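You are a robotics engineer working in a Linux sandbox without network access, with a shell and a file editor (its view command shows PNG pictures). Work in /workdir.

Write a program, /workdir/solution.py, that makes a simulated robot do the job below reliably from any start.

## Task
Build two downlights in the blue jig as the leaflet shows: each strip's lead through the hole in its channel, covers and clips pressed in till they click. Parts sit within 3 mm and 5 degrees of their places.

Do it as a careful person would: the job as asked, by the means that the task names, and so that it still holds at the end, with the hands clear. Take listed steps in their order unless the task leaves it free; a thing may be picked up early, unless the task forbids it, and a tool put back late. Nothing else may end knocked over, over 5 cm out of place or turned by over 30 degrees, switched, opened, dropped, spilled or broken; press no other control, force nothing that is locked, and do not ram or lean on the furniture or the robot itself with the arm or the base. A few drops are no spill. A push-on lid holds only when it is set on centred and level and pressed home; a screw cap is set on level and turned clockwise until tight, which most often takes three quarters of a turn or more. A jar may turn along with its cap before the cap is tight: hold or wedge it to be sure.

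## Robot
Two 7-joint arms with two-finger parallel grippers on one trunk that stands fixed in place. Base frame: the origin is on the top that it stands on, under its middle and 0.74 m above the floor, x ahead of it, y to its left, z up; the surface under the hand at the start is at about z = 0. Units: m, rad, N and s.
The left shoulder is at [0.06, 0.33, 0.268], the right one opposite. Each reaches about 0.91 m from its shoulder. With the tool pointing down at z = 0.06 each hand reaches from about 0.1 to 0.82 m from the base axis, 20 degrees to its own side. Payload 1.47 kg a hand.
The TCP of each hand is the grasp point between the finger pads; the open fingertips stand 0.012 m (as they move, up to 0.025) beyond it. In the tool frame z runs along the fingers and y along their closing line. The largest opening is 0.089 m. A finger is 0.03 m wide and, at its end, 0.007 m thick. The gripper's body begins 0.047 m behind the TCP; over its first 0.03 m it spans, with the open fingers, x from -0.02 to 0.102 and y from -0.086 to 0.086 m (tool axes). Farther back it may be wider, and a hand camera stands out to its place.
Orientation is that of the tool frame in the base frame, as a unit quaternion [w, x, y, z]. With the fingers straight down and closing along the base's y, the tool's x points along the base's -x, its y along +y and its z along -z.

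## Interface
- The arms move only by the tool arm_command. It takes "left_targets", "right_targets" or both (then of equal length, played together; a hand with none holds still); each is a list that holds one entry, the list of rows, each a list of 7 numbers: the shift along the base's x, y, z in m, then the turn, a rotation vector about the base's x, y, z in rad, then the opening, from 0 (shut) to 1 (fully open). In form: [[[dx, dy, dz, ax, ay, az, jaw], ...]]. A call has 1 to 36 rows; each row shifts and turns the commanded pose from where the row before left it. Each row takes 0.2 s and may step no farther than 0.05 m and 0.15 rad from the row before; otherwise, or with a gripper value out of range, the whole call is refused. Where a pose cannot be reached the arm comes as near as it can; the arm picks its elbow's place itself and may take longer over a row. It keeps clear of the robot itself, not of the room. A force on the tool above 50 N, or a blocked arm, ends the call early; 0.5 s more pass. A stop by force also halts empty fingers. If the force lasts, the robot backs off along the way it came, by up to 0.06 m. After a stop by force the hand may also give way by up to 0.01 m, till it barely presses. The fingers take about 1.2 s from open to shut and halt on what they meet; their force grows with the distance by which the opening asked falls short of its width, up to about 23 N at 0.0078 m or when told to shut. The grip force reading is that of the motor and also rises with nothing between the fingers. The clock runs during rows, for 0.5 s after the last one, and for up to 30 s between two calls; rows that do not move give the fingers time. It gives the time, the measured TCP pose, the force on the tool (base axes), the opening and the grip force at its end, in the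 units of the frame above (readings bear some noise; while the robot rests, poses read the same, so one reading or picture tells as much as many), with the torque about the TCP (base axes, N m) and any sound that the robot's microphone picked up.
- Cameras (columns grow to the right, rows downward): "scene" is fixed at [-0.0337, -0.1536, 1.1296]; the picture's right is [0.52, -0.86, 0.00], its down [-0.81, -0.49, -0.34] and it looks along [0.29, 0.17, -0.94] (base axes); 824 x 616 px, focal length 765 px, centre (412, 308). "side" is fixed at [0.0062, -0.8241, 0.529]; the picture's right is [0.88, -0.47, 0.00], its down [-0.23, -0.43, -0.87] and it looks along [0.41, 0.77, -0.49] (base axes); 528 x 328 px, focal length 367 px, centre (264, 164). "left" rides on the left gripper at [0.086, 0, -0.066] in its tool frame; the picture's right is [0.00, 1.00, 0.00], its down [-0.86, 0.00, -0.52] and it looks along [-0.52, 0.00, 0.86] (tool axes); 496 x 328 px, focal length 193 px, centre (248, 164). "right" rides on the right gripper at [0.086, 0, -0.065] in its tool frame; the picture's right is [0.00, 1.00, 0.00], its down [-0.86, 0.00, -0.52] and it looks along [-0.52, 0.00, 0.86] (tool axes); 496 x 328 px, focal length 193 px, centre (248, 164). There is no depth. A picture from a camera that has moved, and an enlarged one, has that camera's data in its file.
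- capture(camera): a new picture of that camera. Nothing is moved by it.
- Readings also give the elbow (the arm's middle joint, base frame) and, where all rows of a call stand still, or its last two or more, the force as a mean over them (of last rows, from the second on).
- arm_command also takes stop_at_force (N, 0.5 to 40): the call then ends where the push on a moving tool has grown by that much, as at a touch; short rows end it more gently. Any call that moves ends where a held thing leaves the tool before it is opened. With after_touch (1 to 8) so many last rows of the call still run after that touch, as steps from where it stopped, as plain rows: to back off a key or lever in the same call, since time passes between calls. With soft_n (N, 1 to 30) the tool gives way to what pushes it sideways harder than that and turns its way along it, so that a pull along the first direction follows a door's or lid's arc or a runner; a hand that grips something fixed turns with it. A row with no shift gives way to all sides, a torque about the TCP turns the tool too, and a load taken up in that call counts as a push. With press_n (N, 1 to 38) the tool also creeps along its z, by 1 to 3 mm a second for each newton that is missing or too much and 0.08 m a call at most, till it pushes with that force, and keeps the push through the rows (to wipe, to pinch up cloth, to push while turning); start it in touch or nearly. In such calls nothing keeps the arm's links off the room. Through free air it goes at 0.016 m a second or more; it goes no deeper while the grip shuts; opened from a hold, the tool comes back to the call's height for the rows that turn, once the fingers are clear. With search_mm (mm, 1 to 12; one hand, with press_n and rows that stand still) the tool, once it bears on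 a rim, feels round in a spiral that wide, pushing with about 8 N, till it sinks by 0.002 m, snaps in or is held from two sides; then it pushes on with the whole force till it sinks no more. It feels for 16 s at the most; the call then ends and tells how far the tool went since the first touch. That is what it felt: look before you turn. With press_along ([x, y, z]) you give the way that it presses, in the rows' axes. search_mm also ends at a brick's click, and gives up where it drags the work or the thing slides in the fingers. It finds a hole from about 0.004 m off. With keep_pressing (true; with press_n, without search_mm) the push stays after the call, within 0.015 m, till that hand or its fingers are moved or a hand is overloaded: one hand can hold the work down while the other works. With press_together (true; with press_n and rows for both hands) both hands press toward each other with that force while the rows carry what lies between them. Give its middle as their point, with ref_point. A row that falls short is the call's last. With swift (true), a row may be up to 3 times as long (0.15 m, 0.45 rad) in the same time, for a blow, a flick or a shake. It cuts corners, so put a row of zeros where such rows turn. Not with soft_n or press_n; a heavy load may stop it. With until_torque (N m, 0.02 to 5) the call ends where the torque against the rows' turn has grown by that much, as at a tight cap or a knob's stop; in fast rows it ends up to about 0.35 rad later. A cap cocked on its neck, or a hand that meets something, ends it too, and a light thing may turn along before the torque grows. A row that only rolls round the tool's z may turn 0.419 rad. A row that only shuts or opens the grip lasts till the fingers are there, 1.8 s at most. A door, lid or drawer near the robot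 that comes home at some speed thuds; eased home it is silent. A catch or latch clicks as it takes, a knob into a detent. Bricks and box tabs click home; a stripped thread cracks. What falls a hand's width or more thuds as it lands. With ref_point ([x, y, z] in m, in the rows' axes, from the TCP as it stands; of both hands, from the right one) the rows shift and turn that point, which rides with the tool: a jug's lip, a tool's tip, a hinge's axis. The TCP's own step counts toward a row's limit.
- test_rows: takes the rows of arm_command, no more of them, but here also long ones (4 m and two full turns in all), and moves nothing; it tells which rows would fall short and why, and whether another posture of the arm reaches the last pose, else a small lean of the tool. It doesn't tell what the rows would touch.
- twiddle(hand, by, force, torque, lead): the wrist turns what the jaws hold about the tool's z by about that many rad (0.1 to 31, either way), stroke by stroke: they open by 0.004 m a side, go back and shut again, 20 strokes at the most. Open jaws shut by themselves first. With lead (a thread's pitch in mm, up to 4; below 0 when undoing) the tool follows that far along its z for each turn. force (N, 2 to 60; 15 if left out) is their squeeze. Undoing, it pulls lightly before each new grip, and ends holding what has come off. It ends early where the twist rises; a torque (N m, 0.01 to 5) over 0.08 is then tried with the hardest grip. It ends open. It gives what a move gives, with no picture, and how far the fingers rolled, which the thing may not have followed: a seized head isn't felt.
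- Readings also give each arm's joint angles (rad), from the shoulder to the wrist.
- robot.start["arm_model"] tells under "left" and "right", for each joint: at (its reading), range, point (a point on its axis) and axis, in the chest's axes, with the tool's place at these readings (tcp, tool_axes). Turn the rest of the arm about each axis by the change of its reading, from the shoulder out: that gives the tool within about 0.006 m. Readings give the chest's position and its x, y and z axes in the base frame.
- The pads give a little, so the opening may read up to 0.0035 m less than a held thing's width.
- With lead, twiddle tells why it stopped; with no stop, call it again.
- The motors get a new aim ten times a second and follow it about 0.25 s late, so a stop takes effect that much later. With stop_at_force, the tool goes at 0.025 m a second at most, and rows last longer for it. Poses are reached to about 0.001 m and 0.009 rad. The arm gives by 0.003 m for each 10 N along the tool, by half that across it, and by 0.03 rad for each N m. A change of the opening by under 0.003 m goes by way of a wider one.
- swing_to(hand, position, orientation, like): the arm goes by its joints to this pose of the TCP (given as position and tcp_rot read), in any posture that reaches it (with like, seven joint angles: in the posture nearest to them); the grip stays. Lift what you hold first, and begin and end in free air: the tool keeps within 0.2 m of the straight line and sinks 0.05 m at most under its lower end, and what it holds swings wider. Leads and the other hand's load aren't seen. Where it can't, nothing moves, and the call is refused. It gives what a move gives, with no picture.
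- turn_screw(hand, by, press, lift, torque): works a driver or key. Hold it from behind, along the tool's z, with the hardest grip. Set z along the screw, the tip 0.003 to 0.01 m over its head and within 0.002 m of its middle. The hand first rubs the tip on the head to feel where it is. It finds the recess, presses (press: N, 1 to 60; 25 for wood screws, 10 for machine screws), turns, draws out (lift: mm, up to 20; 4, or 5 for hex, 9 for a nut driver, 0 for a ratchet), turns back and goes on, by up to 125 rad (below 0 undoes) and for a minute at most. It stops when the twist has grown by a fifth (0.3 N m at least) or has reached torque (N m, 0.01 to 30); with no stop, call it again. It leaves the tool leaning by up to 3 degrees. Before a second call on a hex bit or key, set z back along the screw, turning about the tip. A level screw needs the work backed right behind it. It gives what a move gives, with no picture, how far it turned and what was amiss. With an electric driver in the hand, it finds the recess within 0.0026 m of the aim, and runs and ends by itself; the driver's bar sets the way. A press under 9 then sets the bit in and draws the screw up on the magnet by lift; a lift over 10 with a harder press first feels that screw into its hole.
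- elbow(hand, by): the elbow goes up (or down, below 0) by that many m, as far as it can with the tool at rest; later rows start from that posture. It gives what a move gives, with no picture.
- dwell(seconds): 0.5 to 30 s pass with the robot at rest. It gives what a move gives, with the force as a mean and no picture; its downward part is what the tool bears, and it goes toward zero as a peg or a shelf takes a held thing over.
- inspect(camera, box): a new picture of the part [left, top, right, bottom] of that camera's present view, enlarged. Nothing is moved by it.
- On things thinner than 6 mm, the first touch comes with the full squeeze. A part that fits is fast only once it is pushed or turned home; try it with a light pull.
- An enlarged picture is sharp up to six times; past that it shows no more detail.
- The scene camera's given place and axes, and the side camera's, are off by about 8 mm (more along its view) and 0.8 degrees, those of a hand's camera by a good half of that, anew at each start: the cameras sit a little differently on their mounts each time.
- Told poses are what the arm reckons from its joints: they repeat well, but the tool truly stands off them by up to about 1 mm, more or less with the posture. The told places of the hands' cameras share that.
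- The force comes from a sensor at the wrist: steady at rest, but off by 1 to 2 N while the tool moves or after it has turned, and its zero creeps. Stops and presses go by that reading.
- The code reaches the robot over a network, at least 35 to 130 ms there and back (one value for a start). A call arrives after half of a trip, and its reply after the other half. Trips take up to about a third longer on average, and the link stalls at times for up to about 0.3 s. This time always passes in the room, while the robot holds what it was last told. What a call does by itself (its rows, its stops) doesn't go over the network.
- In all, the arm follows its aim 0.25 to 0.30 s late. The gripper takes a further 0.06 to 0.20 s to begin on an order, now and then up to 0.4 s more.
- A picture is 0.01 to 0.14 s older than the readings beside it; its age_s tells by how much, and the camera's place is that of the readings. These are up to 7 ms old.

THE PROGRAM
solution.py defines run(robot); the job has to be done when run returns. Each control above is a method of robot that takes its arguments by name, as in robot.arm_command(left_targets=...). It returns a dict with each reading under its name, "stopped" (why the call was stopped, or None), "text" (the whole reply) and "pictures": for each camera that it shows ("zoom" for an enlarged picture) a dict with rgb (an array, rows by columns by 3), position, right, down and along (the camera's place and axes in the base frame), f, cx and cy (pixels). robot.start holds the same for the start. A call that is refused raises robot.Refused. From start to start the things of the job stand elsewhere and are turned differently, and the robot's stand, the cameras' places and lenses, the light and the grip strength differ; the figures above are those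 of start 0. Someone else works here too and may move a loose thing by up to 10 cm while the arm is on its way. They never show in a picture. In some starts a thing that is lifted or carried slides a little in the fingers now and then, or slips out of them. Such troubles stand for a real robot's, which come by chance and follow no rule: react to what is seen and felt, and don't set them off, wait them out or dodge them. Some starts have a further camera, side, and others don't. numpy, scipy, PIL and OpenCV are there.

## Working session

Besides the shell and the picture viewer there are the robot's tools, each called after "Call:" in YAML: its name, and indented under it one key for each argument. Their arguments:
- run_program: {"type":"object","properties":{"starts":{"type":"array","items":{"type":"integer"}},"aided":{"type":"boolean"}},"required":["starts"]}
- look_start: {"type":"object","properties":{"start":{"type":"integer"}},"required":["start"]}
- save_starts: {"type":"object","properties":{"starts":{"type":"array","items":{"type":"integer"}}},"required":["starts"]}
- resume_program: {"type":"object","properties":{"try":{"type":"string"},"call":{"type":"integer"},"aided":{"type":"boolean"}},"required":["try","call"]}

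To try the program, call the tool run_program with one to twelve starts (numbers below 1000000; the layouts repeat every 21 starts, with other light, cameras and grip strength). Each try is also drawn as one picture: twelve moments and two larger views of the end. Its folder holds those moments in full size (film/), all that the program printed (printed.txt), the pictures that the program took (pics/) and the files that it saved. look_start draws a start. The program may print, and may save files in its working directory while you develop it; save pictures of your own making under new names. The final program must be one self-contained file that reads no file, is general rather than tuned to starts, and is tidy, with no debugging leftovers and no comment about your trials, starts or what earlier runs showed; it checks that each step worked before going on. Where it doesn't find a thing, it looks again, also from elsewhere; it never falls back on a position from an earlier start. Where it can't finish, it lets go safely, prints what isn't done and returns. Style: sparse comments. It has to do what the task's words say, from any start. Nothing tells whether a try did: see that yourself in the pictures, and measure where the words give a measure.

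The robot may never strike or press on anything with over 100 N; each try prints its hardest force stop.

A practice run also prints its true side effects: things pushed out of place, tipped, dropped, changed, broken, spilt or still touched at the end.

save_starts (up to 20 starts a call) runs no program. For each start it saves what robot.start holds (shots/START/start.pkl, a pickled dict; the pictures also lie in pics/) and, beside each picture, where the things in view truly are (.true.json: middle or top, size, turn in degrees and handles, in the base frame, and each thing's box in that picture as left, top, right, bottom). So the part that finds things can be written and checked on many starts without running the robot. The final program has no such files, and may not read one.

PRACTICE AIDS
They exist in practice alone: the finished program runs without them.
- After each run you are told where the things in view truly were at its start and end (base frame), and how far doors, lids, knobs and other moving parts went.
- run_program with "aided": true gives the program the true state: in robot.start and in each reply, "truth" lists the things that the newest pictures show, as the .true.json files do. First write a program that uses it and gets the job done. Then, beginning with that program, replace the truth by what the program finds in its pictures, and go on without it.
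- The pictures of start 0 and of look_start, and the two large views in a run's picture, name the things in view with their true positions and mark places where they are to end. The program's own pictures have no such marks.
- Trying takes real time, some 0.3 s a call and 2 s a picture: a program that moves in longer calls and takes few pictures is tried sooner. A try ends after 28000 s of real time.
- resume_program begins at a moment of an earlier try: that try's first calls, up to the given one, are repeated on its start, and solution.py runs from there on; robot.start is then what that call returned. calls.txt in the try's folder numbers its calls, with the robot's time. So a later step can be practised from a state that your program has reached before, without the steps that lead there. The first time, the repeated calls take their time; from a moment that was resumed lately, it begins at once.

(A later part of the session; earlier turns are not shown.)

```bash
cd /workdir && cat src/g_plan.py
```

```text
# ---------------------------------------------------------------- choosing grasps

class Grasp:
    """The tool's pose in a part's frame. Only a firm grasp is used to fit the part."""

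    def __init__(self, tool, width, cost, firm):
        self.tool, self.width, self.cost, self.firm = tool, width, cost, firm


def grasp_family(shape, closing, approach, width, tips, tilts, cost=0.0, firm_below=0.0, per_degree=0.06):
    """Grasps across width mm. Each tip is (x, y, z, cost): where the fingers' end, or its leading corner, comes."""
    family, width = {}, width * MM
    for (*tip, dear), tilt, twin, flip in itertools.product(tips, tilts, TWINS, TWINS):
        frame = pose(np.array(tip) * MM, np.column_stack([cross(closing, approach), closing, approach]))
        tool = twin @ frame @ turn(EY, tilt * DEG) @ pose((np.sign(tilt) * 0.016, 0, -fingertip(width))) @ flip
        total = cost + dear + per_degree * abs(tilt)
        if hand_boxes(width + MM).at(tool).gap(shape.boxes) > 0:
            family[tuple(np.round(tool, 5).flat)] = Grasp(tool, width, total, total < firm_below)
    return list(family.values())


@functools.lru_cache
def grasps(shape):
    def along(y, z, places=(0, 15, 30, 45)):
        return [(x, y, z, 0.05 * x) for x in places] + [(-x, y, z, 0.05 * x) for x in places]

    tilts, few = (0, 12, -12, 25, -25, 40, -40, 55, -55), (0, 25, -25)
    families = {
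        HOUSING: [(EY, -EZ, 20, along(0, 37, (0, 15, 25)), tilts, 0, 2),
                  (EY, EZ, 82, along(0, 16, (0, 30)), few, 2),
                  (EZ, -EY, 48, along(20, 24, (0, 45)), few, 2)],
        STRIP: [(EY, -EZ, 15, along(0, -6), (0,), 0, 2),
                (EY, -EZ, 15, along(0, -9), tilts[1:], 0, 2),
                (EZ, -EY, 1.6, along(-3, -0.8, (24, 36, 50)), tilts[:7], 1),
                (EX, -EY, 7, [(0, -1, z, 0) for z in (-21, -27, -34, -42)], (0,), 4),
                (EX, -EY, 7, [(0, -1.5, -34, 0)], (-45, -25, 25, 45), 4),
                (EY, EZ, 5, [(0, 0, -28, 0)], few, 4)],
        REFLECTOR: [(EY, -EZ, 31, along(0, -6), (0,), 0, 2),
                    (EY, -EZ, 31, along(0, -10), tilts[1:], 0.3, 2),
                    (EY, EZ, 31, along(0, -2), few, 2),
                    (EZ, -EY, 21, along(-10, -10.5), few, 2)],
        COVER: [(EY, -EZ, 37, along(0, -6.5), tilts[:3], 0, 2),
                (EY, -EZ, 37, along(0, -12), tilts[3:], 1),
                (EY, EZ, 37, along(0, -1.5), few, 2),
                (EZ, -EY, 14, along(-5, -7), few, 2)],
        CLIP: [(EY, -EX, 20, [(-3.2, 0, z, 0.1 * abs(z - 4)) for z in (0, 4, 8, 12)], (-55, -62, -48, -69), 0, 9, 0),
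               (EY, -EZ, 20, [(x, 0, z, 0.1 * z) for x in (0, 10) for z in (0, 7)], (0,), 0, 9),
               (EY, -EZ, 20, [(x, 0, 0, 0) for x in (-4, 0, 4)], (15, 30), 0, 9, 0.01),
               (EY, -EX, 20, [(x, 0, z, 0.05 * abs(z - 3) + 0.3 * (x + 3)) for x in (-3, -1) for z in range(-15, 25, 3)],
                (0,), 1),
               (EY, -EX, 20, [(-3.2, 0, z, 0) for z in (-6, -1, 5, 11)], (-35, -22, -10, 10, 22, 35, 50), 1.5, 0, 0.02),
               (EY, EZ, 20, [(0, 0, 10, 0)], (0, 25), 2),
               (EX, -EY, 9, [(0, y, z, 0.1 * y) for y in (-3, 3) for z in (-13, -1, 10)], few, 2.5),
               (EX, -EY, 5, [(0, y, 21, 0.1 * y) for y in (-3, 3)], (0,), 3),
               (EZ, -EX, 35, [(-3, y, 0, 0.05 * abs(y)) for y in range(-12, 13, 3)], (0,), 3),
               (EZ, -EX, 35, [(-3.2, y, 0, 0) for y in (-4, 0, 4)], tilts[1:7], 3.5, 0, 0.03),
               (EZ, -EY, 35, [(x, -2, 0, 0.05 * abs(x)) for x in (-10, 0, 10)], (0, 25, -25, 45, -45), 4)]}
    return [grasp for family in families[shape] for grasp in grasp_family(shape, *family)]


class Visit:
    """A straight way of an arm from a hover to a goal, where it grips or lets go, and back."""

    def __init__(self, goal, back, opening, cost):
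        self.goal, self.back, self.opening, self.cost = goal, back, opening, cost
        self.arm = self.grasp = self.hover = self.q = self.target = None

    def before(self, distance):
        return pose(self.back * distance) @ self.goal


def access(goal, width, solid, backs):
    """How the gripper alone can come to a goal and open there, or None."""
    solid = solid.near(goal[:3, 3], 0.26)
    if hand_boxes(width).at(goal).gap(solid, 0.002) < 0.6 * MM:
        return None
    for (spare, outside, cost), back in itertools.product(((7, 3, 0), (4.5, 2, 0.3), (3, 1, 1), (1.8, 0, 3)), backs):
        widest = width + 2 * (spare + outside) * MM
        hand = Boxes.join([finger_boxes(widest, width), palm_boxes(widest).grown(3 * MM)]).at(goal)
        if hand.swept(back * 0.06).gap(solid, 0.002) > 0.6 * MM:
            tight = finger_boxes(width).at(raised(goal, 0.003)).gap(solid, 0.003)
            return Visit(goal, back, width + 2 * spare * MM, cost + 0.5 * (3 - tight / MM))
    return None


def reached(visit, arm, load, solid, other_q=None):
    """A copy of a visit with a hover and a posture for that arm, or None; load is in the tool's frame."""
    hand = Boxes.join([hand_boxes(visit.opening), load])
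    space = arm.space(hand, other_q, solid)
    high = max(0.06, 0.115 - hand.at(visit.goal).lowest())
    clear = (visit.before(d) for d in (high, 0.05, high + 0.03) if hand.at(visit.before(d)).gap(space.solid) > 0.012
             and hand.at(visit.before(0.05)).swept(visit.back * (d - 0.05)).gap(space.solid, 0.002) > MM)
    for hover in itertools.islice(clear, 2):
        q = space.posture(hover, visit.goal)
        if q is not None:
            visit = copy.copy(visit)
            visit.arm, visit.hover, visit.q = arm, hover, q
            visit.cost += 0.1 * abs(q[6]) + 0.4 * abs(q[2]) + 0.3 * q[4] ** 2 + 2 * max(1.1 - q[3], q[3] - 2.8, 0)
            visit.cost += np.interp(space.slack(q), (-0.05, -0.005, 0, 0.015), (4, 2, 0.3, 0)).sum()
            return visit
    return None


def cheapest(options, work_out, limit=math.inf):
    """The cheapest visit that work_out makes of (least cost, *arguments) options, or None."""
    best = None
    for least, *arguments in sorted(options, key=lambda option: option[0]):
        if least > limit - 0.05:
            break
        visit = work_out(*arguments)
        if visit and visit.cost + least < limit:
            best, limit = visit, visit.cost + least
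            best.cost = limit
    return best


class Target:
    """Where a part is to go: a pose in the frame of the thing that takes it, or on the bench."""

    def __init__(self, base, seat, cost=0.0):
        self.base, self.seat, self.cost = base, seat, cost

    @property
    def T(self):
        return self.base.T @ self.seat if self.base else self.seat

    def release(self, load, width):
        """The tool's pose for letting go; the fingers stay above a housing's channel."""
        goal = self.T @ inv(load.T)
        if self.base and self.base.shape is HOUSING and load.shape is not CLIP:
            short = 0.049 - finger_boxes(width).at(inv(self.base.T) @ goal).lowest()
            return raised(goal, np.clip(short, 0, {STRIP: 0.033, REFLECTOR: 0.013}.get(load.shape, 0.003)))
        return goal


class Planner:
    """Plans for one thing among the others as they now stand."""

    def __init__(self, cell, thing, extra=Boxes.of()):
        self.cell, self.thing, self.shape = cell, thing, thing.shape
        self.solid = Boxes.join([cell.solid(thing), extra])
        self.suits = functools.lru_cache(None)(
            lambda arm, grasp, *targets: self.put(arm, inv(grasp.tool), grasp.width, targets))

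    def put(self, arm, held, width, targets):
        """The visit that sets the part, held at that pose in the tool's frame, on one of the targets."""
        load = Thing(self.shape, held)

        def work_out(target, goal):
            visit = access(goal, width, self.solid, [EZ])
            if visit:
                visit.target = target
                return reached(visit, arm, load.boxes, self.solid)
            return None

        options = []
        for target, twin in itertools.product(targets, TWINS):
            shunned = self.cell.shunned(None, target.T) + self.cell.shunned(None, target.T @ HALF_TURN)
            target = Target(target.base, target.seat @ twin, target.cost + shunned)
            if (target.T @ inv(held))[2, 2] < -0.25:
                options.append((target.cost, target, target.release(load, width)))
        options = sorted(options, key=lambda option: option[0])[:48]
        return next(filter(None, (cheapest(options[i:i + 4], work_out) for i in range(0, len(options), 4))), None)

    def pick(self, usable=lambda arm, grasp: True, firm=False, limit=math.inf):
        """The cheapest visit that takes the part up with a usable grasp. Where room is short, the fingers come
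        leaning or twisted, and set the part straight as they shut."""
        usable = functools.lru_cache(None)(usable)
        body, beside = self.thing.boxes, self.solid.near(self.thing.position, self.shape.radius + 0.05)
        corners = body.corners()

        def snags(back):
            return body.swept(back * 0.05).gap(beside, 0) < body.gap(beside, 0) - 0.002

        @functools.lru_cache(None)
        def way_in(grasp, lean, twist):
            tip = pose(EZ * (fingertip(grasp.width) - 0.004))
            goal = self.thing.T @ grasp.tool @ tip @ turn(EX, lean * DEG) @ inv(tip)
            width = grasp.width + abs(lean) * 0.15 * MM
            if twist:
                goal = pose(self.thing.position) @ turn(EZ, twist * DEG) @ pose(-self.thing.position) @ goal
                across = (corners - goal[:3, 3]) @ goal[:3, 1]
                goal, width = goal @ pose(EY * (across.min() + across.max()) / 2), round(np.ptp(across), 3)
            if goal[2, 2] > -0.3 or abs(goal[2, 1]) > 0.65 or finger_boxes(width).at(goal).gap(beside, MM) < 0.6 * MM:
                return None
            upward = unit(EZ - goal[2, 1] * goal[:3, 1])
            visit = access(goal, width, self.solid, sorted([upward, -goal[:3, 2]], key=snags))
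            if visit:
                visit.cost += 4 * snags(visit.back)
            return visit

        def work_out(arm, grasp, skew):
            visit = way_in(grasp, *skew)
            visit = visit and reached(visit, arm, self.shape.boxes.at(inv(grasp.tool)), self.solid)
            if visit and usable(arm, grasp):
                visit.grasp = grasp
                return visit
            return None

        twists = (0, 8, -8, 16, -16, 24, -24, 32, -32) if self.shape is CLIP and not firm else (0,)
        options = []
        for grasp, arm in itertools.product(grasps(self.shape), self.cell.arms):
            goal = self.thing.T @ grasp.tool
            if (grasp.firm or not firm) and goal[2, 2] < -0.1:
                cost = grasp.cost + self.cell.shunned(arm, goal)
                options += [(cost + 0.15 * abs(lean) + 3 * grasp.width * abs(twist), arm, grasp, (lean, twist))
                            for lean in (0, 8, -8, 16, -16) for twist in twists]
        return cheapest(options, work_out, limit)

    def move(self, targets, firm=False, limit=math.inf):
        """A pick after which the same hand can set the part on one of the targets."""
        return self.pick(lambda arm, grasp: self.suits(arm, grasp, *targets), firm, limit)

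    def meeting(self, giver, held, width, targets, spacing=0.0045):
        """The visits of giver and taker for passing the part to a grasp that suits one of the targets."""
        taker, first = giver.other, inv(held)
        leaving = hand_boxes(width + 0.012, width).at(first).swept(first[:3, 2] * -0.06)
        fitting = (grasp for grasp in sorted(grasps(self.shape), key=lambda grasp: grasp.cost)
                   if grasp.firm and hand_boxes(grasp.width + 0.014, grasp.width).at(grasp.tool)
                   .swept(grasp.tool[:3, 2] * -0.06).gap(leaving) > spacing
                   and self.suits(taker, grasp, *targets))
        for grasp in itertools.islice(fitting, 4):
            facing = pose(rotation=aligning(unit(first[:3, 2] - grasp.tool[:3, 2]), EY * -giver.side))
            turns = [turn(EZ, yaw * DEG) @ turn(EX, dip * DEG) @ turn(EY, roll * DEG) @ facing
                     for yaw in (0, 30, -30) for dip in (0, 20, -20) for roll in range(0, 360, 30)]
            turns.sort(key=lambda R: sum((R @ tool)[2, 2] - 0.3 * (R @ tool)[2, 0] for tool in (first, grasp.tool)))
            for height, R in itertools.product((0.17, 0.24), turns[:10]):
                T = pose((0.3, 0, height)) @ R
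                give = reached(Visit(T @ first, -(T @ first)[:3, 2], width + 0.012, 0),
                               giver, self.shape.boxes.at(held), self.solid)
                if not give or hand_boxes(width).at(give.goal).gap(self.solid) < 0.015:
                    continue
                goal = T @ grasp.tool
                take = access(goal, grasp.width, self.solid, [-goal[:3, 2]])
                take = take and reached(take, taker, Boxes.of(), self.solid, giver.chain.solve(give.goal, give.q))
                if take:
                    take.grasp = grasp
                    return give, take
        return None

    def press(self):
        """A visit of shut fingertips to the top of the part."""
        def work_out(arm, goal):
            visit = access(goal, 0.0, self.solid, [EZ])
            return visit and reached(visit, arm, Boxes.of(), self.solid)

        top = apply(self.thing.T, EZ * self.shape.corners[:, 2].max()) + EZ * fingertip(0)
        return cheapest([(100 * abs(shift), arm, flat(*top, yaw_of(self.thing.T) + yaw * DEG) @ pose(EX * shift)
                          @ FINGERS_DOWN) for arm in self.cell.arms for yaw in (0, 180, 90, 270)
                         for shift in (0, 0.008, -0.008)], work_out)

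    def free_spots(self):
        """Clear places on the bench that the arms reach easily, with their costs."""
        cell = self.cell
        spots = np.array(list(itertools.product(np.arange(0.12, cell.high[0] - 0.12, 0.02),
                                                np.arange(cell.low[1] + 0.12, cell.high[1] - 0.16, 0.02), [0.01])))
        room = self.solid.only(self.solid.centre[:, 2] > 0).distances(spots).min(0)
        stretch = np.min([np.linalg.norm((spots - arm.chain.shoulder)[:, :2], axis=1) for arm in cell.arms], 0)
        costs = (60 * np.maximum(self.shape.radius + 0.06 - room, 0) + 60 * np.maximum(np.abs(stretch - 0.39) - 0.1, 0)
                 + 2 * np.linalg.norm(spots - self.thing.position, axis=1))
        costs[room < 0.04] = math.inf
        for _ in range(6):
            best = costs.argmin()
            if costs[best] < math.inf:
                yield spots[best], costs[best]
            costs[np.linalg.norm(spots - spots[best], axis=1) < 0.1] = math.inf

    def on_bench(self, T, cost, body=None):
        """In a list, a target where the part, turned as in T, just touches the bench, if there is room."""
        body = body or self.shape.boxes
        T = raised(T, -body.at(T).lowest())
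        return [Target(None, T, cost)] if body.at(raised(T, 0.016)).gap(self.solid) > 0.015 else []

    def parking(self, seats=None, rack=True):
        """Targets where the part rests, or falls from its edge to rest, so that it can be taken up firmly again."""
        def ready(T):
            later = copy.copy(self)
            later.thing = Thing(self.shape, T)
            return later.move(seats, True, 1.5) if seats else later.pick(firm=True, limit=1.5)

        slots = [Target(base, pose((0, y * MM, 0.0536))) for base in self.cell.things for y in (-72, 72, -24, 24)
                 if rack and base.shape is RACK and base.belief > 0.5 and self.shape is STRIP]
        targets = [slot for slot in slots
                   if STRIP.boxes.at(slot.T).gap(self.cell.others(self.thing, slot.base)) > 0.008]
        rest = turn(EY, 90 * DEG) if self.shape is CLIP else pose()
        rolls = (0,) if self.shape in (HOUSING, STRIP) else (0, 30, -30, 55, -55)
        for spot, cost in self.free_spots():
            for yaw in range(0, 360 if self.shape is CLIP else 180, 45):
                frame = flat(*spot, yaw * DEG)
                for later in filter(None, (ready(target.T) for target in self.on_bench(frame @ rest, 0))):
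                    for roll in rolls:
                        targets += self.on_bench(frame @ turn(EX, roll * DEG) @ rest,
                                                 5 + cost + later.cost + 0.03 * abs(roll))
            if len(targets) >= 8 * len(rolls):
                break
        return targets

    def anywhere(self, held, width):
        """Targets for laying the part on the bench however it is held."""
        body = Boxes.join([self.shape.boxes, finger_boxes(width).grown(2 * MM).at(inv(held))])
        return [target for spot, cost in self.free_spots() for yaw in (0, 60, -60, 120, -120)
                for target in self.on_bench(flat(*spot, yaw * DEG) @ FINGERS_DOWN @ held, cost, body)]
```

```bash
cd /workdir && cat src/e_arm.py src/f_cell.py
```

```text
# ---------------------------------------------------------------- moving an arm

class Setback(Exception):
    """A step failed; a new look and a new attempt may mend it."""


class Space:
    """The room that one arm has, with its hand and load, among solids and the other arm's links."""

    def __init__(self, chain, hand, solid, balls):
        self.chain, self.hand, self.solid, self.balls = chain, hand, solid, balls
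        self.apart_from_foot = np.linalg.norm(solid.centre[:, :2] - chain.shoulder[:2], axis=1) > 0.01

    def slack(self, q, travelling=True):
        """By how much a posture is clearer than it must be, in several respects."""
        T, centres, radii = self.chain.body(q)
        hand = self.hand.at(T)
        links, own = self.solid.distances(centres) - radii, hand.distances(centres[:11]) - radii[:11]
        between = np.linalg.norm(centres[9:, None] - centres[:3], axis=2) - radii[9:, None] - radii[:3]
        across = np.linalg.norm(centres[:, None] - self.balls[0], axis=2) - radii[:, None] - self.balls[1]
        gaps = [links[self.apart_from_foot, 3:].min() - 0.02, links[:, 7:].min() - 0.008, own.min() - 0.005,
                between.min(), across.min() - 0.02, (hand.distances(self.balls[0]) - self.balls[1]).min() - 0.015]
        if travelling:
            gaps += [hand.gap(self.solid, 0.04) - 0.022, hand.lowest() - 0.075]
        return np.array(gaps)

    def follows(self, q, start, end):
        """The posture after a straight move of the tool, or None if the links cannot follow it."""
        for share in np.linspace(0, 1, 2 + int(norm((end - start)[:3, 3]) / 0.05))[1:]:
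            before, q = q, self.chain.solve(pose(start[:3, 3] + share * (end - start)[:3, 3], end[:3, :3]), q)
            if q is None or np.abs(q - before).max() > 0.6 or self.slack(q, False).min() < 0:
                return None
        return q

    def posture(self, hover, goal=None):
        """A clear posture at hover from which the tool can go straight to goal."""
        for q in self.chain.postures(hover):
            for start, end in [(hover, hover)] + ([] if goal is None else [(hover, goal), (goal, hover)]):
                q = None if q is None else self.follows(q, start, end)
            if q is not None:
                return q
        return None

    def swings(self, a, b):
        """Whether the joints can go straight from one posture to another; a tight end must be left steadily."""
        slack_a, slack_b = self.slack(a) - 0.003, self.slack(b) - 0.003
        length = np.abs(b - a) @ [0.45, 0.45, 0.3, 0.35, 0.2, 0.25, 0.1]
        shares = np.linspace(0, 1, 3 + int(length / 0.025))[1:-1]
        for share in np.concatenate([shares[i::4] for i in (2, 0, 1, 3)]):
            need = np.minimum(slack_a + 0.05 * share * length, slack_b + 0.05 * (1 - share) * length)
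            if (self.slack(a + share * (b - a)) < np.minimum(need, 0)).any():
                return False
        return True

    def detours(self, a, b, random):
        for height, aside, q in itertools.product((0.05, 0.13), (0 * EX, EX, EY, -EY, -EX), (a, b)):
            yield self.chain.solve(pose(height * EZ + 0.07 * aside) @ self.chain.forward(q)[0], q)
        for i in range(90):
            q = a + random.random() * (b - a)
            upright = np.array([q[0] + q[2], -0.2, 0, 1.9, 0, 1.4, q[6]])
            q = q + random.random() * (upright - q) + random.normal(0, 0.05 + 0.006 * i, 7)
            yield np.clip(q, self.chain.low, self.chain.high)

    def route(self, a, b, random, direct=True):
        """Postures that lead from a to b by straight swings."""
        if direct and self.swings(a, b):
            return [b]
        trees = [[a]], [[b]]
        for q in self.detours(a, b, random):
            if q is None or self.slack(q).min() < 0:
                continue
            joined = []
            for tree in trees:
                nearest = sorted(tree, key=lambda path: 2 * len(path) + np.abs(path[-1] - q).sum())[:4]
                path = next((path + [q] for path in nearest if self.swings(path[-1], q)), None)
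                if path:
                    tree.append(path)
                    joined.append(path)
            if len(joined) == 2:
                return joined[0][1:] + joined[1][-2::-1]
        return None


class Arm:
    """One arm with its gripper and camera; load is the held thing, in the tool's frame."""

    def __init__(self, cell, name):
        start = cell.robot.start
        self.cell, self.robot, self.name = cell, cell.robot, name
        self.chain = Chain(start, name)
        self.side = np.sign(self.chain.shoulder[1])
        self.lens = Picture(start["pictures"][name], pose(), Boxes.of())
        self.mount, self.correction = inv(self.pose) @ self.lens.told, pose()
        self.jaw, self.load, self.width = self.opening, None, 0.0
        self.rest, self.hover, self.strain = self.q, None, np.zeros(3)

    @property
    def pose(self):
        return pose(self.cell.state[self.name + "_position"], from_quaternion(self.cell.state[self.name + "_tcp_rot"]))

    @property
    def q(self):
        return np.array(self.cell.state[self.name + "_joint angles"])

    @property
    def opening(self):
        return max(self.cell.state[self.name + "_gripper_width"], 0)

    @property
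    def other(self):
        return next(arm for arm in self.cell.arms if arm is not self)

    def hand(self):
        return Boxes.join([hand_boxes(self.opening)] + ([self.load.boxes] if self.load else []))

    def space(self, hand, other_q=None, solid=None):
        T, *balls = self.other.chain.body(self.other.rest if other_q is None else other_q)
        return Space(self.chain, hand, Boxes.join([solid or self.cell.solid(), self.other.hand().at(T)]), balls)

    def call(self, control, **arguments):
        """Makes a call, listens for clicks and notices a lost load; returns why the call was stopped, if it was."""
        cell = self.cell
        cell.state = control(**arguments)
        stopped = cell.state["stopped"] or ""
        cell.clicked |= any(sound in str(cell.state.get("heard")) for sound in ("snap", "click"))
        if self.load and ("held thing" in stopped or self.opening < max(self.width - 0.005, 0.4 * self.width)):
            cell.to_check.append(self.pose[:3, 3])
            lost, self.load = self.load, None
            raise Setback(f"the {lost.shape.name} slipped out of its grip")
        return stopped

    def rows(self, rows, **options):
        rows = [[*map(float, row), min(self.jaw / FULL_OPENING, 1.0)] for row in rows]
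        return self.call(self.robot.arm_command, **{self.name + "_targets": [rows]}, **options)

    def grip(self, opening):
        if opening != self.jaw:
            self.jaw = float(opening)
            self.rows(np.zeros((1, 6)))

    def glide(self, goal, step=0.02, still=2, **options):
        """A straight move; the rows at its end let the arm come to rest."""
        start, self.strain = pose(self.strain) @ self.pose, np.zeros(3)
        way = np.concatenate([goal[:3, 3] - start[:3, 3], rotvec(goal[:3, :3] @ start[:3, :3].T)])
        count = min(1 + int(max(norm(way[:3]) / step, norm(way[3:]) / 0.1)), 36 - still)
        stopped = self.rows([way / count] * count + [np.zeros(6)] * still, **options)
        if not stopped and apart(goal, self.pose)[0] > 0.002:
            self.strain = (goal - self.pose)[:3, 3]
        return stopped

    def swing(self, q, goal=None):
        """Goes to a posture along a clear route; goal is the exact pose that the posture stands for."""
        self.hover, self.strain = None, np.zeros(3)
        for direct in (True, False, False):
            route = self.space(self.hand(), self.other.q).route(self.q, q, self.cell.random, direct)
            if route is None:
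                continue
            try:
                for posture in [stage for a, b in zip([self.q] + route, route) for stage in self.chain.stages(a, b)]:
                    T = goal if posture is q and goal is not None else self.chain.forward(posture)[0]
                    stopped = self.call(self.robot.swing_to, hand=self.name, position=T[:3, 3].tolist(),
                                        orientation=to_quaternion(T[:3, :3]), like=posture.tolist())
                    if stopped:
                        raise Setback(stopped)
                self.call(self.robot.dwell, seconds=0.5)
                self.hover = self.pose
                return
            except self.robot.Refused:
                continue
        raise Setback(f"the {self.name} arm found no way")

    def park(self):
        if np.abs(self.q - self.rest).max() > 0.15:
            self.swing(self.rest)

    def shot(self, box):
        return self.robot.inspect(camera=self.name, box=[float(v) for v in box])["pictures"]["zoom"]

    def picture(self, shot):
        """The camera's place is reckoned from the tool's, so that the two always agree."""
        shot = dict(shot, position=apply(self.pose, self.mount[:3, 3]))
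        return Picture(shot, self.correction, Boxes.join(hand_boxes(a.opening).at(a.pose) for a in self.cell.arms))

    def close_up(self, points, border=0.008):
        """A picture enlarged round some points."""
        self.lens.T = self.pose @ self.mount @ self.correction
        size = self.lens.size
        uv = np.clip(self.lens.project((points[:, None] + block(*[-border, border] * 3)).reshape(-1, 3)), 0, size)
        half = size / 2 * np.clip((np.ptp(uv, axis=0) / size).max(), 1 / 5, 1)
        middle = np.clip((uv.min(0) + uv.max(0)) / 2, half, size - half)
        return self.picture(self.shot([*(middle - half), *(middle + half)]))

    def panorama(self):
        """The whole view at twice the resolution, joined from its four quarters."""
        w, h = self.lens.size / 2
        tiles = [[self.shot([u, v, u + w, v + h]) for u in (0, w)] for v in (0, h)]
        rgb = np.vstack([np.hstack([tile["rgb"] for tile in row]) for row in tiles])
        return self.picture(dict(tiles[0][0], rgb=rgb))


# ---------------------------------------------------------------- the work cell and what is known of it

def aimed(eye, target, heading):
    """A camera at eye that looks at target, with the top of its picture toward heading."""
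    level = rot(EZ * heading) @ np.array([-EY, -EX, -EZ]).T
    return pose(eye, aligning(-EZ, unit(target - eye)) @ level)


class Cell:
    """The robot, the bench and the things on it. Walls stand at the bench's left and far edges."""

    def __init__(self, robot):
        self.robot, self.state = robot, robot.start
        self.random = np.random.default_rng(0)
        self.arms = [Arm(self, name) for name in HANDS]
        feet = [ARM_FOOT.at(pose(arm.chain.shoulder * [1, 1, 0])) for arm in self.arms]
        self.stand = Thing(Shape("stand", Boxes.join([STAND, *feet])), pose())
        links = np.vstack([arm.chain.body(arm.q)[1][:, :2] for arm in self.arms])
        self.low, self.high = links.min(0) - 0.06, links.max(0) + 0.06
        self.things, self.fitted, self.unseen, self.jig = [self.stand], [], [], None
        self.tried, self.to_check, self.clicked = [], [], False

    def solid(self, *without):
        x, y = self.high / MM + 10
        room = Boxes.of((-2000, 2000, -2000, 2000, -500, 0), (x, x + 500, -2000, 2000, 0, 2000),
                        (-2000, 2000, y, y + 500, 0, 2000), *self.unseen)
        return Boxes.join([room.at(pose(EZ * -1e-4)), self.others(*without)])

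    def others(self, *without):
        return solids(thing for thing in self.things if thing not in without)

    def loose(self, shape=None):
        return [t for t in self.things if t.shape in PARTS and t not in self.fitted and shape in (None, t.shape)]

    def missing(self):
        return [shape for shape, count in PARTS.items() if sum(t.shape is shape for t in self.things) < count]

    def shunned(self, arm, T):
        """An added cost for a grasp or a target like one that has been tried before."""
        return sum(1.5 + (arm is by) for by, before in self.tried
                   if norm((T - before)[:3, 3]) < 0.012 and apart(T, before)[1] < 10 * DEG)

    def inside(self, point):
        return (point[:2] > self.low).all() and (point[:2] < self.high).all()

    def widen(self, picture, doubt):
        for corner in mat_corners(picture):
            self.low, self.high = np.minimum(self.low, corner + doubt), np.maximum(self.high, corner - doubt)

    def choose_rests(self):
        for arm in self.arms:
            space = arm.space(hand_boxes(FULL_OPENING))
            postures = [np.array([arm.side * bearing * DEG * arm.chain.axes[0, 2], -0.6, 0, 2.2, 0, 1.54, 0])
                        for bearing in (45, 35, 25, 15, 5)]
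            arm.rest = max(postures, key=lambda q: min(*space.slack(q), 0.004))

    def go_to_view(self, arms, cameras):
        """Brings one of the arms' cameras to the first of some poses that it can take, and returns that arm."""
        hand = hand_boxes(FULL_OPENING)
        spaces = {arm: arm.space(hand) for arm in arms}
        failures = 0
        for camera, arm in itertools.product(cameras, arms):
            T = camera @ inv(arm.mount)
            q = spaces[arm].posture(T) if hand.at(T).gap(spaces[arm].solid, 0.03) > 0.025 else None
            if q is None or q[3] > 2.85:
                continue
            try:
                arm.other.park()
                arm.swing(q, T)
                arm.grip(FULL_OPENING)
                return arm
            except Setback:
                failures += 1
                if failures == 2:
                    break
        return None

    def overview(self, x, y, height=0.38, aside=(0, 0)):
        """A wide picture of a place from above, or from as near to that as an arm can come; in a list."""
        target = np.array([x, y, 0])
        arms = sorted(self.arms, key=lambda arm: abs(norm(target - arm.chain.shoulder * [1, 1, 0]) - 0.3))
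        bearing = math.atan2(y - arms[0].chain.shoulder[1], x - arms[0].chain.shoulder[0])
        shifts = [np.zeros(3)] + [rot(EZ * (bearing + a * DEG)) @ EX * far
                                  for far in (0.06, 0.12, 0.2) for a in (0, 50, -50, 100, -100, 180)]
        cameras = [aimed(target + [*aside, height] + shift, target, heading)
                   for shift in shifts for heading in (bearing / 2, bearing + 1.2, bearing - 1.2)]
        arm = self.go_to_view(arms, cameras)
        return [arm.panorama()] if arm else []

    def tour(self, aside=(0, 0)):
        """Pictures of the whole bench."""
        pictures = []
        for far, left in ((0, 2), (0, 3), (0, 4), (1, 4), (1, 3), (1, 2), (1, 1), (1, 0), (0, 0), (0, 1)):
            y = np.linspace(self.low[1] + 0.17, self.high[1] - 0.17, 5)[left]
            for picture in self.overview(self.high[0] - 0.26 if far else 0.2, y, aside=aside):
                self.widen(picture, 0.012)
                self.choose_rests()
                pictures.append(picture)
        return pictures

    def calibrate(self, arm):
        """Finds how a hand's camera sits on its mount, by looking at the jig from several sides."""
        pictures, fits = [], []
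        for bearing, lean, distance, aside, ahead in (
                (60, 31, 0.24, 0, 0), (0, 10, 0.26, 0.13, 0), (0, 10, 0.26, -0.13, 0), (-60, 31, 0.36, 0, 0.08),
                (-125, 31, 0.22, 0, 0.03), (-150, 20, 0.33, 0, 0.04), (-90, 25, 0.27, 0, 0.03), (25, 25, 0.3, 0, 0.03),
                (-40, 20, 0.25, 0, 0.02)):
            frame = flat(*self.jig.position, bearing * DEG * arm.side)
            target = apply(frame, [ahead, aside * arm.side, 0.03])
            away = frame[:3, :3] @ rot(EY * lean * DEG) @ EZ
            cameras = [aimed(target + away * (distance + more), target, yaw_of(frame)) for more in (0, 0.04)]
            if len(pictures) < 6 and self.go_to_view([arm], cameras):
                pictures.append(arm.close_up(apply(self.jig.T, ring(-70, 70, -115, 115, 36) * MM)))
        for reach, least in ((0.014, 0.5), (0.006, 0.6), (0.002, 0.7)):
            fits = [(picture, fit_pose(JIG, self.jig.T, [picture], reach=reach)) for picture in pictures]
            fits = [(picture, fit) for picture, fit in fits if fit.support > least]
            if fits:
                arm.correction, self.jig.T = solve_mount(*zip(*fits))
            for picture in pictures:
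                picture.T = picture.told @ arm.correction
        if len(fits) < 3:
            raise Setback(f"the {arm.name} camera could not be calibrated on the jig")

    def explore(self):
        """Learns the bench, the jig, the cameras' mounts and all things. Till then the hands keep high."""
        for shot in self.robot.start["pictures"].values():
            if shot["along"][2] < -0.7:
                self.widen(Picture(shot, pose(), Boxes.of()), 0.03)
        far, low_things = self.high[0] / MM, (-200, 2000, -2000, 2000, 0, 80)
        self.unseen = [low_things, (far - 130, 2000, -2000, 2000, 0, 260), (far - 200, 2000, -2000, 2000, 0, 170)]
        self.choose_rests()
        pictures = self.tour()
        jig, match = max((spot_jig(picture) for picture in pictures), key=lambda spot: spot[1], default=(None, 0))
        if match < 0.4:
            raise Setback("the jig was not found")
        self.jig = Thing(JIG, jig)
        self.things = [self.stand, self.jig] + find_furniture(pictures, self.low, self.high)
        if any(thing.shape is LEAFLET for thing in self.things):
            self.unseen = [low_things]
        for arm in self.arms[::-1]:
            own = [picture for picture in pictures if picture.correction is arm.correction]
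            self.calibrate(arm)
            for picture in own:
                picture.T = picture.told @ arm.correction
        self.low = self.high = self.jig.position[:2]
        for picture in pictures:
            self.widen(picture, 0.012)
        self.things = [self.stand, self.jig] + find_furniture(pictures, self.low, self.high)
        self.unseen.remove(low_things)
        self.update(pictures, [])

    def update(self, pictures, stale):
        """Forgets the stale things and finds in the pictures whatever is then lacking."""
        self.things = [thing for thing in self.things if thing not in stale]
        DEBUG("update", self, pictures)
        self.things += find_parts(pictures, self.things, self.inside)
        self.things += find_clips(pictures, self.things, self.inside)

    def look_round(self, point, radius=0.16):
        """Finds the loose parts near a point anew."""
        start = self.random.random() * math.pi
        pictures = [picture for a in start + np.arange(3) * 120 * DEG
                    for picture in self.overview(*point[:2], 0.3, (0.09 * math.cos(a), 0.09 * math.sin(a)))]
        self.update(pictures, [thing for thing in self.loose() if norm((thing.position - point)[:2]) < radius
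                               and sum(picture.shows(thing.boxes.corners()).mean() for picture in pictures) > 1.5])

    def look_everywhere(self):
        pictures = self.tour(self.random.uniform(-0.06, 0.06, 2))
        for new in find_furniture(pictures, self.low, self.high):
            if new.shape in (RACK, HOLDER):
                self.things = [thing for thing in self.things if thing.shape is not new.shape] + [new]
        self.update(pictures, self.loose())
```

```bash
cd /workdir && cat src/d_find.py
```

```text
# ---------------------------------------------------------------- finding things

def spot_jig(picture):
    """The jig's rough pose from the pattern of its yellow guides, and how well that pattern matched."""
    plan = Plan((0, -0.5), (0.7, 0.6), 0.002)
    r, g, b = cv2.split(cv2.blur(plan.view(picture, 0.037), (3, 3)).astype(np.float32))
    yellow = np.clip((np.minimum(r, g) - b) / (g + 20) * 4 - 1, 0, 1)
    blue = cv2.blur(((b > 1.05 * g) & (b > 1.3 * r)).astype(np.float32), (60, 90)) > 0.3
    guides = np.array([corners.mean(0) for corners, _, _ in JIG.outlines])
    padded, best = np.pad(cv2.GaussianBlur(yellow, (0, 0), 1.5), 70), (None, 0.0)
    for yaw in np.arange(-45, 46) * DEG:
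        spots = np.round(apply(turn(EZ, yaw), guides)[:, :2] / plan.cell).astype(int) + 70
        match = sum(padded[v:v + plan.size[1], u:u + plan.size[0]] for u, v in spots) * blue / len(spots)
        _, score, _, cell = cv2.minMaxLoc(match)
        if score > best[1]:
            best = flat(*plan.place(cell), 0, yaw), score
    return best


def solve_mount(pictures, fits):
    """A camera's true place on its mount, and the jig's pose, from the jig as seen from several sides."""
    seen = [inv(picture.T) @ fit.T for picture, fit in zip(pictures, fits)]
    weights = [np.linalg.cholesky(fit.firmness / fit.count).T for fit in fits]

    def unpack(x):
        return pose(x[:3], rot(x[3:6])), flat(*x[6:8], 0, x[8])

    def misses(x):
        mount, jig = unpack(x)
        errors = [inv(picture.told @ mount @ view) @ jig for picture, view in zip(pictures, seen)]
        return np.ravel([w @ [*e[:3, 3], *rotvec(e[:3, :3])] for w, e in zip(weights, errors)]
                        + [0.1 * x[:6] / spread(6, 0.5)])

    x = np.array([0, 0, 0, 0, 0, 0, *fits[0].T[:2, 3], yaw_of(fits[0].T)])
    for _ in range(4):
        J = np.column_stack([(misses(x + d) - misses(x)) / 1e-5 for d in np.eye(9) * 1e-5])
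        x -= np.linalg.lstsq(J, misses(x), rcond=None)[0]
    return unpack(x)


def channels(rgb):
    return cv2.split(cv2.blur(rgb, (3, 3)).astype(np.float32))


def is_mat(r, g, b):
    return (g > 1.15 * r + 1) & (g > 1.06 * b + 1)


def is_red(r, g, b):
    return (r > 1.75 * g + 5) & (r > 1.7 * b + 5)


def mat_corners(picture):
    """The least and greatest x and y at which a picture shows the bench's mat."""
    plan = Plan((-0.3, -1), (1.1, 1.1), 0.004)
    mat = tidy_mask(plan.view(picture, 0, is_mat(*channels(picture.rgb)).astype(np.uint8)), drop=7)
    cells = [blob[:, 0] for blob in blobs(mat) if cv2.contourArea(blob) > 300]
    return [plan.place(end(np.vstack(cells), 0)) for end in (np.min, np.max)] if cells else []


def solids(things):
    return Boxes.join(thing.boxes for thing in things)


def best_views(shape, T, pictures, count=4):
    corners = apply(T, shape.corners)
    worth = [p.shows(corners).mean() ** 2 * p.f / norm(p.eye - T[:3, 3]) ** 2 for p in pictures]
    return [pictures[i] for i in np.argsort(worth)[::-1][:count] if worth[i] > 0]


def find_furniture(pictures, low, high):
    """The leaflet, rack, clip holder and cartons, by the colour of the places where no picture shows mat."""
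    plan = Plan(low, high, 0.002)
    votes = 0
    for picture in pictures:
        r, g, b = channels(picture.rgb)
        mat = is_mat(r, g, b)
        level = np.median(g[mat]) if mat.any() else 120
        brown = (r > 1.2 * g) & (r < 1.8 * g) & (g > 1.25 * b)
        masks = mat, (np.maximum(r, b) < 0.6 * level) & ~brown, brown, np.minimum(r, b) > 1.1 * level, b > 1.3 * r
        votes = votes + np.array([plan.view(picture, 0, mask.astype(np.uint8)) for mask in masks])
    colour = np.where(votes[0] > 0, 0, votes.argmax(0))
    dark, brown, white = ([plan.rectangle(c) for c in blobs(tidy_mask(colour == i, 5, 17))] for i in (1, 2, 3))
    found = []
    for shape, patches, size in ((RACK, dark, (0.198, 0.124)), (HOLDER, brown, (0.18, 0.046))):
        guesses = [flat(*middle, 0, angle % math.pi - 90 * DEG) @ pose((x * 0.01, y * 0.01, 0))
                   for middle, *sides, angle in patches if norm(np.subtract(sides, size)) < 0.06
                   for x, y in ((0, 0), *itertools.product(SIDES, SIDES))]
        fits = [fit_pose(shape, T, best_views(shape, T, pictures), STANDING, 0.012) for T in guesses]
        for rough in sorted(fits, key=lambda fit: fit.support)[-1:]:
            fit = fit_pose(shape, rough.T, best_views(shape, rough.T, pictures), STANDING)
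            found.append(Thing(shape, fit.T, fit.support))
    for middle, length, width, angle in white[:1]:
        if length > 0.35:
            found.append(Thing(LEAFLET, flat(*middle, 0, angle % math.pi - 90 * DEG) @ pose(-EX * width / 2)))
    for patch in blobs(tidy_mask((colour == 2) | (colour == 3), 5, 31)):
        middle, length, width, angle = plan.rectangle(patch)
        u, v, across, down = cv2.boundingRect(patch)
        if (colour[v:v + down, u:u + across] == 2).mean() > 0.15:
            x, y = length / 2 / MM, width / 2 / MM
            found.append(Thing(Shape("carton", Boxes.of((-x, x, -y, y, 0, 85))), flat(*middle, 0, angle)))
    return found


def bright_bars(picture):
    """Oblong bright patches and holes, as they fall on the bench: middle, length, width, direction."""
    white = cv2.GaussianBlur(cv2.min(picture.rgb[..., 0], picture.rgb[..., 2]), (0, 0), 0.6)
    mat = is_mat(*channels(picture.rgb))
    level = np.median(white[mat]) if mat.any() else 90
    for factor, bridge in ((1.5, 0), (1.75, 0), (1.25, 0), (2.05, 0), (1.15, 9), (1.5, 9)):
        mask = tidy_mask(white > factor * level, bridge)
        for contour in cv2.findContours(mask, cv2.RETR_LIST, cv2.CHAIN_APPROX_SIMPLE)[0]:
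            if max(cv2.boundingRect(contour)[2:]) < 50:
                continue
            hull = (picture.ground(cv2.convexHull(contour)[:, 0])[:, :2] / MM).astype(np.float32)
            middle, length, width, angle = Plan((0, 0), (0, 0), MM).rectangle(hull)
            if 0.105 < length < 0.19 and cv2.contourArea(hull) * MM ** 2 > 0.85 * length * (width - 2 * MM):
                yield middle, length, width, angle


def resting(shape, T, others):
    """The nearest pose in which a part rests flat on the bench or on a plate, or None if there is none near."""
    up = max((T[:3, :3] @ up for up in shape.rests), key=lambda up: up[2])
    T = pose(T[:3, 3], aligning(up, EZ) @ T[:3, :3])
    plates = others.near(T[:3, 3] * [1, 1, 0], MM)
    tops = [top for top in (plates.centre + plates.reach())[:, 2] if top < 0.02]
    drop = shape.boxes.at(T).lowest() - max(tops, default=0)
    return raised(T, -drop) if up[2] > math.cos(25 * DEG) and abs(drop) < 0.008 else None


def settle(shape, guess, pictures, others, reach=0.005, slack=0.0):
    """Fits a part, and holds it to a resting pose unless a free one fits clearly better."""
    free = fit_pose(shape, guess, pictures, LOOSE, reach, others, slack)
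    if free.support < 0.3:
        return free
    free = fit_pose(shape, free.T, pictures, LOOSE, 0.002, others, slack)
    rest = resting(shape, free.T, others)
    if rest is None:
        return free
    level = fit_pose(shape, rest, pictures, STANDING, min(reach, 0.004), others, slack)
    body = shape.boxes.at(free.T)
    propped = body.gap(others) < 1.5 * MM and body.lowest() > shape.boxes.at(rest).lowest() - 1.5 * MM
    return level if level.support > free.support - (0.05 if propped else 0.2) else free


# What a bar may be: shape, length and range of width in mm, range of height in mm, poses relative to the bar.
BARS = (
    (HOUSING, 122, (22, 35), (38, 75), [pose((0, s * 0.026, -0.048)) for s in SIDES]),
    (HOUSING, 141, (98, 112), (38, 75), [pose(EZ * -0.048)]),
    (REFLECTOR, 119, (22, 36), (5, 70), [pose()]),
    (COVER, 127, (33, 46), (0, 70), [pose()]),
    (STRIP, 112, (11, 19), (15, 85), [pose()]),
    (STRIP, 112, (0, 19), (-5, 70), [turn(EX, s * a * DEG) for s in SIDES for a in (50, 80)]))


def find_parts(pictures, known, inside):
    """Housings, strips, reflectors and covers that the pictures show, other than the known things."""
    bars = [(norm(bar[0] - picture.eye[:2]), picture, *bar) for picture in pictures for bar in bright_bars(picture)]
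    bars.sort(key=lambda bar: bar[0])
    things, doubtful = list(known), []

    def lacking(shape):
        return sum(thing.shape is shape for thing in things) < PARTS[shape]

    def admit(new):
        if (lacking(new.shape) and new.boxes.lowest() > -0.006 and new.boxes.gap(solids(things)) > -0.006
                and not any(thing.holds(new.position) for thing in things)):
            things.append(new)

    for shape, size, widths, heights, ways in BARS:
        tried = []
        for _, picture, middle, length, width, angle in bars:
            scale = size * MM / length
            place = picture.eye + scale * ([*middle, 0] - picture.eye)
            repeats = [seen_in for seen_in, spot in tried if norm(spot - place) < 0.015]
            if not (widths[0] <= width * scale / MM < widths[1] and heights[0] < place[2] / MM < heights[1]
                    and lacking(shape) and inside(place) and picture not in repeats and len(repeats) < 3
                    and not any(thing.holds(place) for thing in things)):
                continue
            tried.append((picture, place))
            views, others = best_views(shape, flat(*place, angle) @ ways[0], pictures), solids(things)
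            fits = [settle(shape, flat(*place, angle) @ way, views, others, slack=0.3 * MM) for way in ways]
            fit = max(fits, key=lambda fit: fit.belief - 0.2 * (tilt_of(fit.T) > 90 * DEG))
            DEBUG(shape.name, place, fit, shape.boxes.at(fit.T).gap(others))
            if fit.belief > 0.82:
                admit(Thing(shape, fit.T, fit.belief))
            elif fit.belief > 0.55:
                doubtful.append(Thing(shape, fit.T, fit.belief))
    for thing in sorted(doubtful, key=lambda thing: -thing.belief):
        admit(thing)
    return things[len(known):]


def red_spots(pictures):
    """Places where the lines of sight to red patches of a clip's size meet, the best attested first."""
    lines = []
    for index, picture in enumerate(pictures):
        _, _, stats, middles = cv2.connectedComponentsWithStats(tidy_mask(is_red(*channels(picture.rgb)), drop=3))
        for area, middle in zip(stats[1:, 4], middles[1:]):
            size = area * (picture.local(picture.ground(middle))[2] / picture.f / MM) ** 2
            if 30 < size < 900:
                lines.append((index, picture.eye, picture.ground(middle) - picture.eye, size))
    spots = []
    while lines:
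        view, eye, ray, size = (np.array(column) for column in zip(*lines))
        heights = np.arange(0, 81)[:, None, None] * MM
        points = eye + ray * (1 - heights / eye[:, 2:])
        spacing = np.linalg.norm(points[:, :, None] - points[:, None], axis=3)
        votes = (np.exp(-(spacing / 0.004) ** 2) * (view[:, None] != view)) @ size * np.sqrt(size)
        level, line = np.unravel_index(votes.argmax(), votes.shape)
        if votes[level, line] < 100:
            break
        close = spacing[level, line] < 0.008
        spots.append(np.average(points[level, close], 0, size[close] ** 2))
        lines = [entry for entry, used in zip(lines, close) if not used]
    return spots


CLIP_TAB = np.array(list(itertools.product((-1.2, 1.2), (-8.5, 0, 8.5), (6, 11, 16)))) * MM
CLIP_STEEL = np.array([*itertools.product((-2.5, 2.5), (-8, 0, 8), (-5, 0)),
                       *itertools.product((0,), (-4.5, 0, 4.5), (-9, -12.5, -16))]) * MM
CLIP_TURNS = np.array([rot(EZ * yaw * DEG) @ rot(EY * pitch * DEG) @ rot(EZ * roll * DEG)
                       for pitch in range(0, 151, 15) for roll in range(0, 180, 15)
                       for yaw in np.arange(0, 360, 10 / max(math.sin(pitch * DEG), 0.01))])


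def clip_likeness(poses, pictures, others):
    """For each pose of a clip, how well red and steel colours lie where its tab and blade would."""
    points = np.vstack([CLIP_TAB, CLIP_STEEL]) @ poses[:, :3, :3].transpose(0, 2, 1) + poses[:, None, :3, 3]
    is_tab = np.arange(points.shape[1]) < len(CLIP_TAB)
    middle, total = points.mean((0, 1)), 0
    for picture in pictures:
        part = picture.around(points[::7].reshape(-1, 3), 8)
        r, g, b = cv2.split(part.rgb + 8)
        red = np.clip((r / g - 1.45) * 3, 0, 1)
        steel = np.clip(1.7 - 9 * np.maximum(np.abs(np.log(r / g) - 0.06), np.abs(np.log(b / g) + 0.03)), 0, 1)
        uv = part.project(points)
        screen = Boxes.join([picture.screen, others]).before(picture.eye, middle, 0.03)
        ground = part.ground(np.indices(red.shape)[::-1, ::4, ::4].reshape(2, -1).T, middle[2])
        hidden = screen.hide(picture.eye, ground).reshape(red[::4, ::4].shape).astype(np.float32)
        match = np.where(is_tab, sample(red + 0.2 * steel, uv), sample(steel + 0.3 * red, uv))
        total = total + (match + (0.5 - match) * sample(hidden, uv / 4)).mean(1)
    buried = (points[..., 2] < -0.002) | (others.near(middle, 0.03).grown(-MM).distances(points.reshape(-1, 3))
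                                          == 0).any(0).reshape(points.shape[:2])
    return total / len(pictures) - buried.mean(1)


def fit_clip(spot, pictures, others, slack=0.0):
    """The best fit of a clip whose red tab lies at a spot; its belief also counts the colours."""
    views = best_views(CLIP, pose(spot), pictures, 5)
    if not views:
        return None
    poses = np.tile(pose(), (len(CLIP_TURNS), 1, 1))
    poses[:, :3, :3], poses[:, :3, 3] = CLIP_TURNS, spot - CLIP_TURNS @ CLIP_TAB.mean(0)
    guesses = []
    for T in poses[np.argsort(-clip_likeness(poses, views, others))[:80]]:
        if all(min(apart(T, G)[1], apart(T, G @ HALF_TURN)[1]) > 28 * DEG for G in guesses):
            guesses.append(T)
    fits = [settle(CLIP, T, views, others, 0.003, slack) for T in guesses[:4]]
    for fit in fits:
        fit.belief = (fit.support + 2 * clip_likeness(fit.T[None], views, others)[0]) / 3
    return max(fits, key=lambda fit: fit.belief)


def find_clips(pictures, known, inside):
    things = list(known)
    for spot in red_spots(pictures):
        if sum(thing.shape is CLIP for thing in things) == PARTS[CLIP]:
            break
        taken = any(thing.shape is CLIP and thing.holds(spot, 0.002) for thing in things)
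        if inside(spot) and not taken and solids(things).grown(-MM).distances(spot[None]).min() > 0:
            fit = fit_clip(spot, pictures, solids(things), 0.3 * MM)
            DEBUG("clip", spot, fit, 0)
            if fit and fit.belief > 0.55:
                things.append(Thing(CLIP, fit.T, fit.belief))
    return things[len(known):]
```

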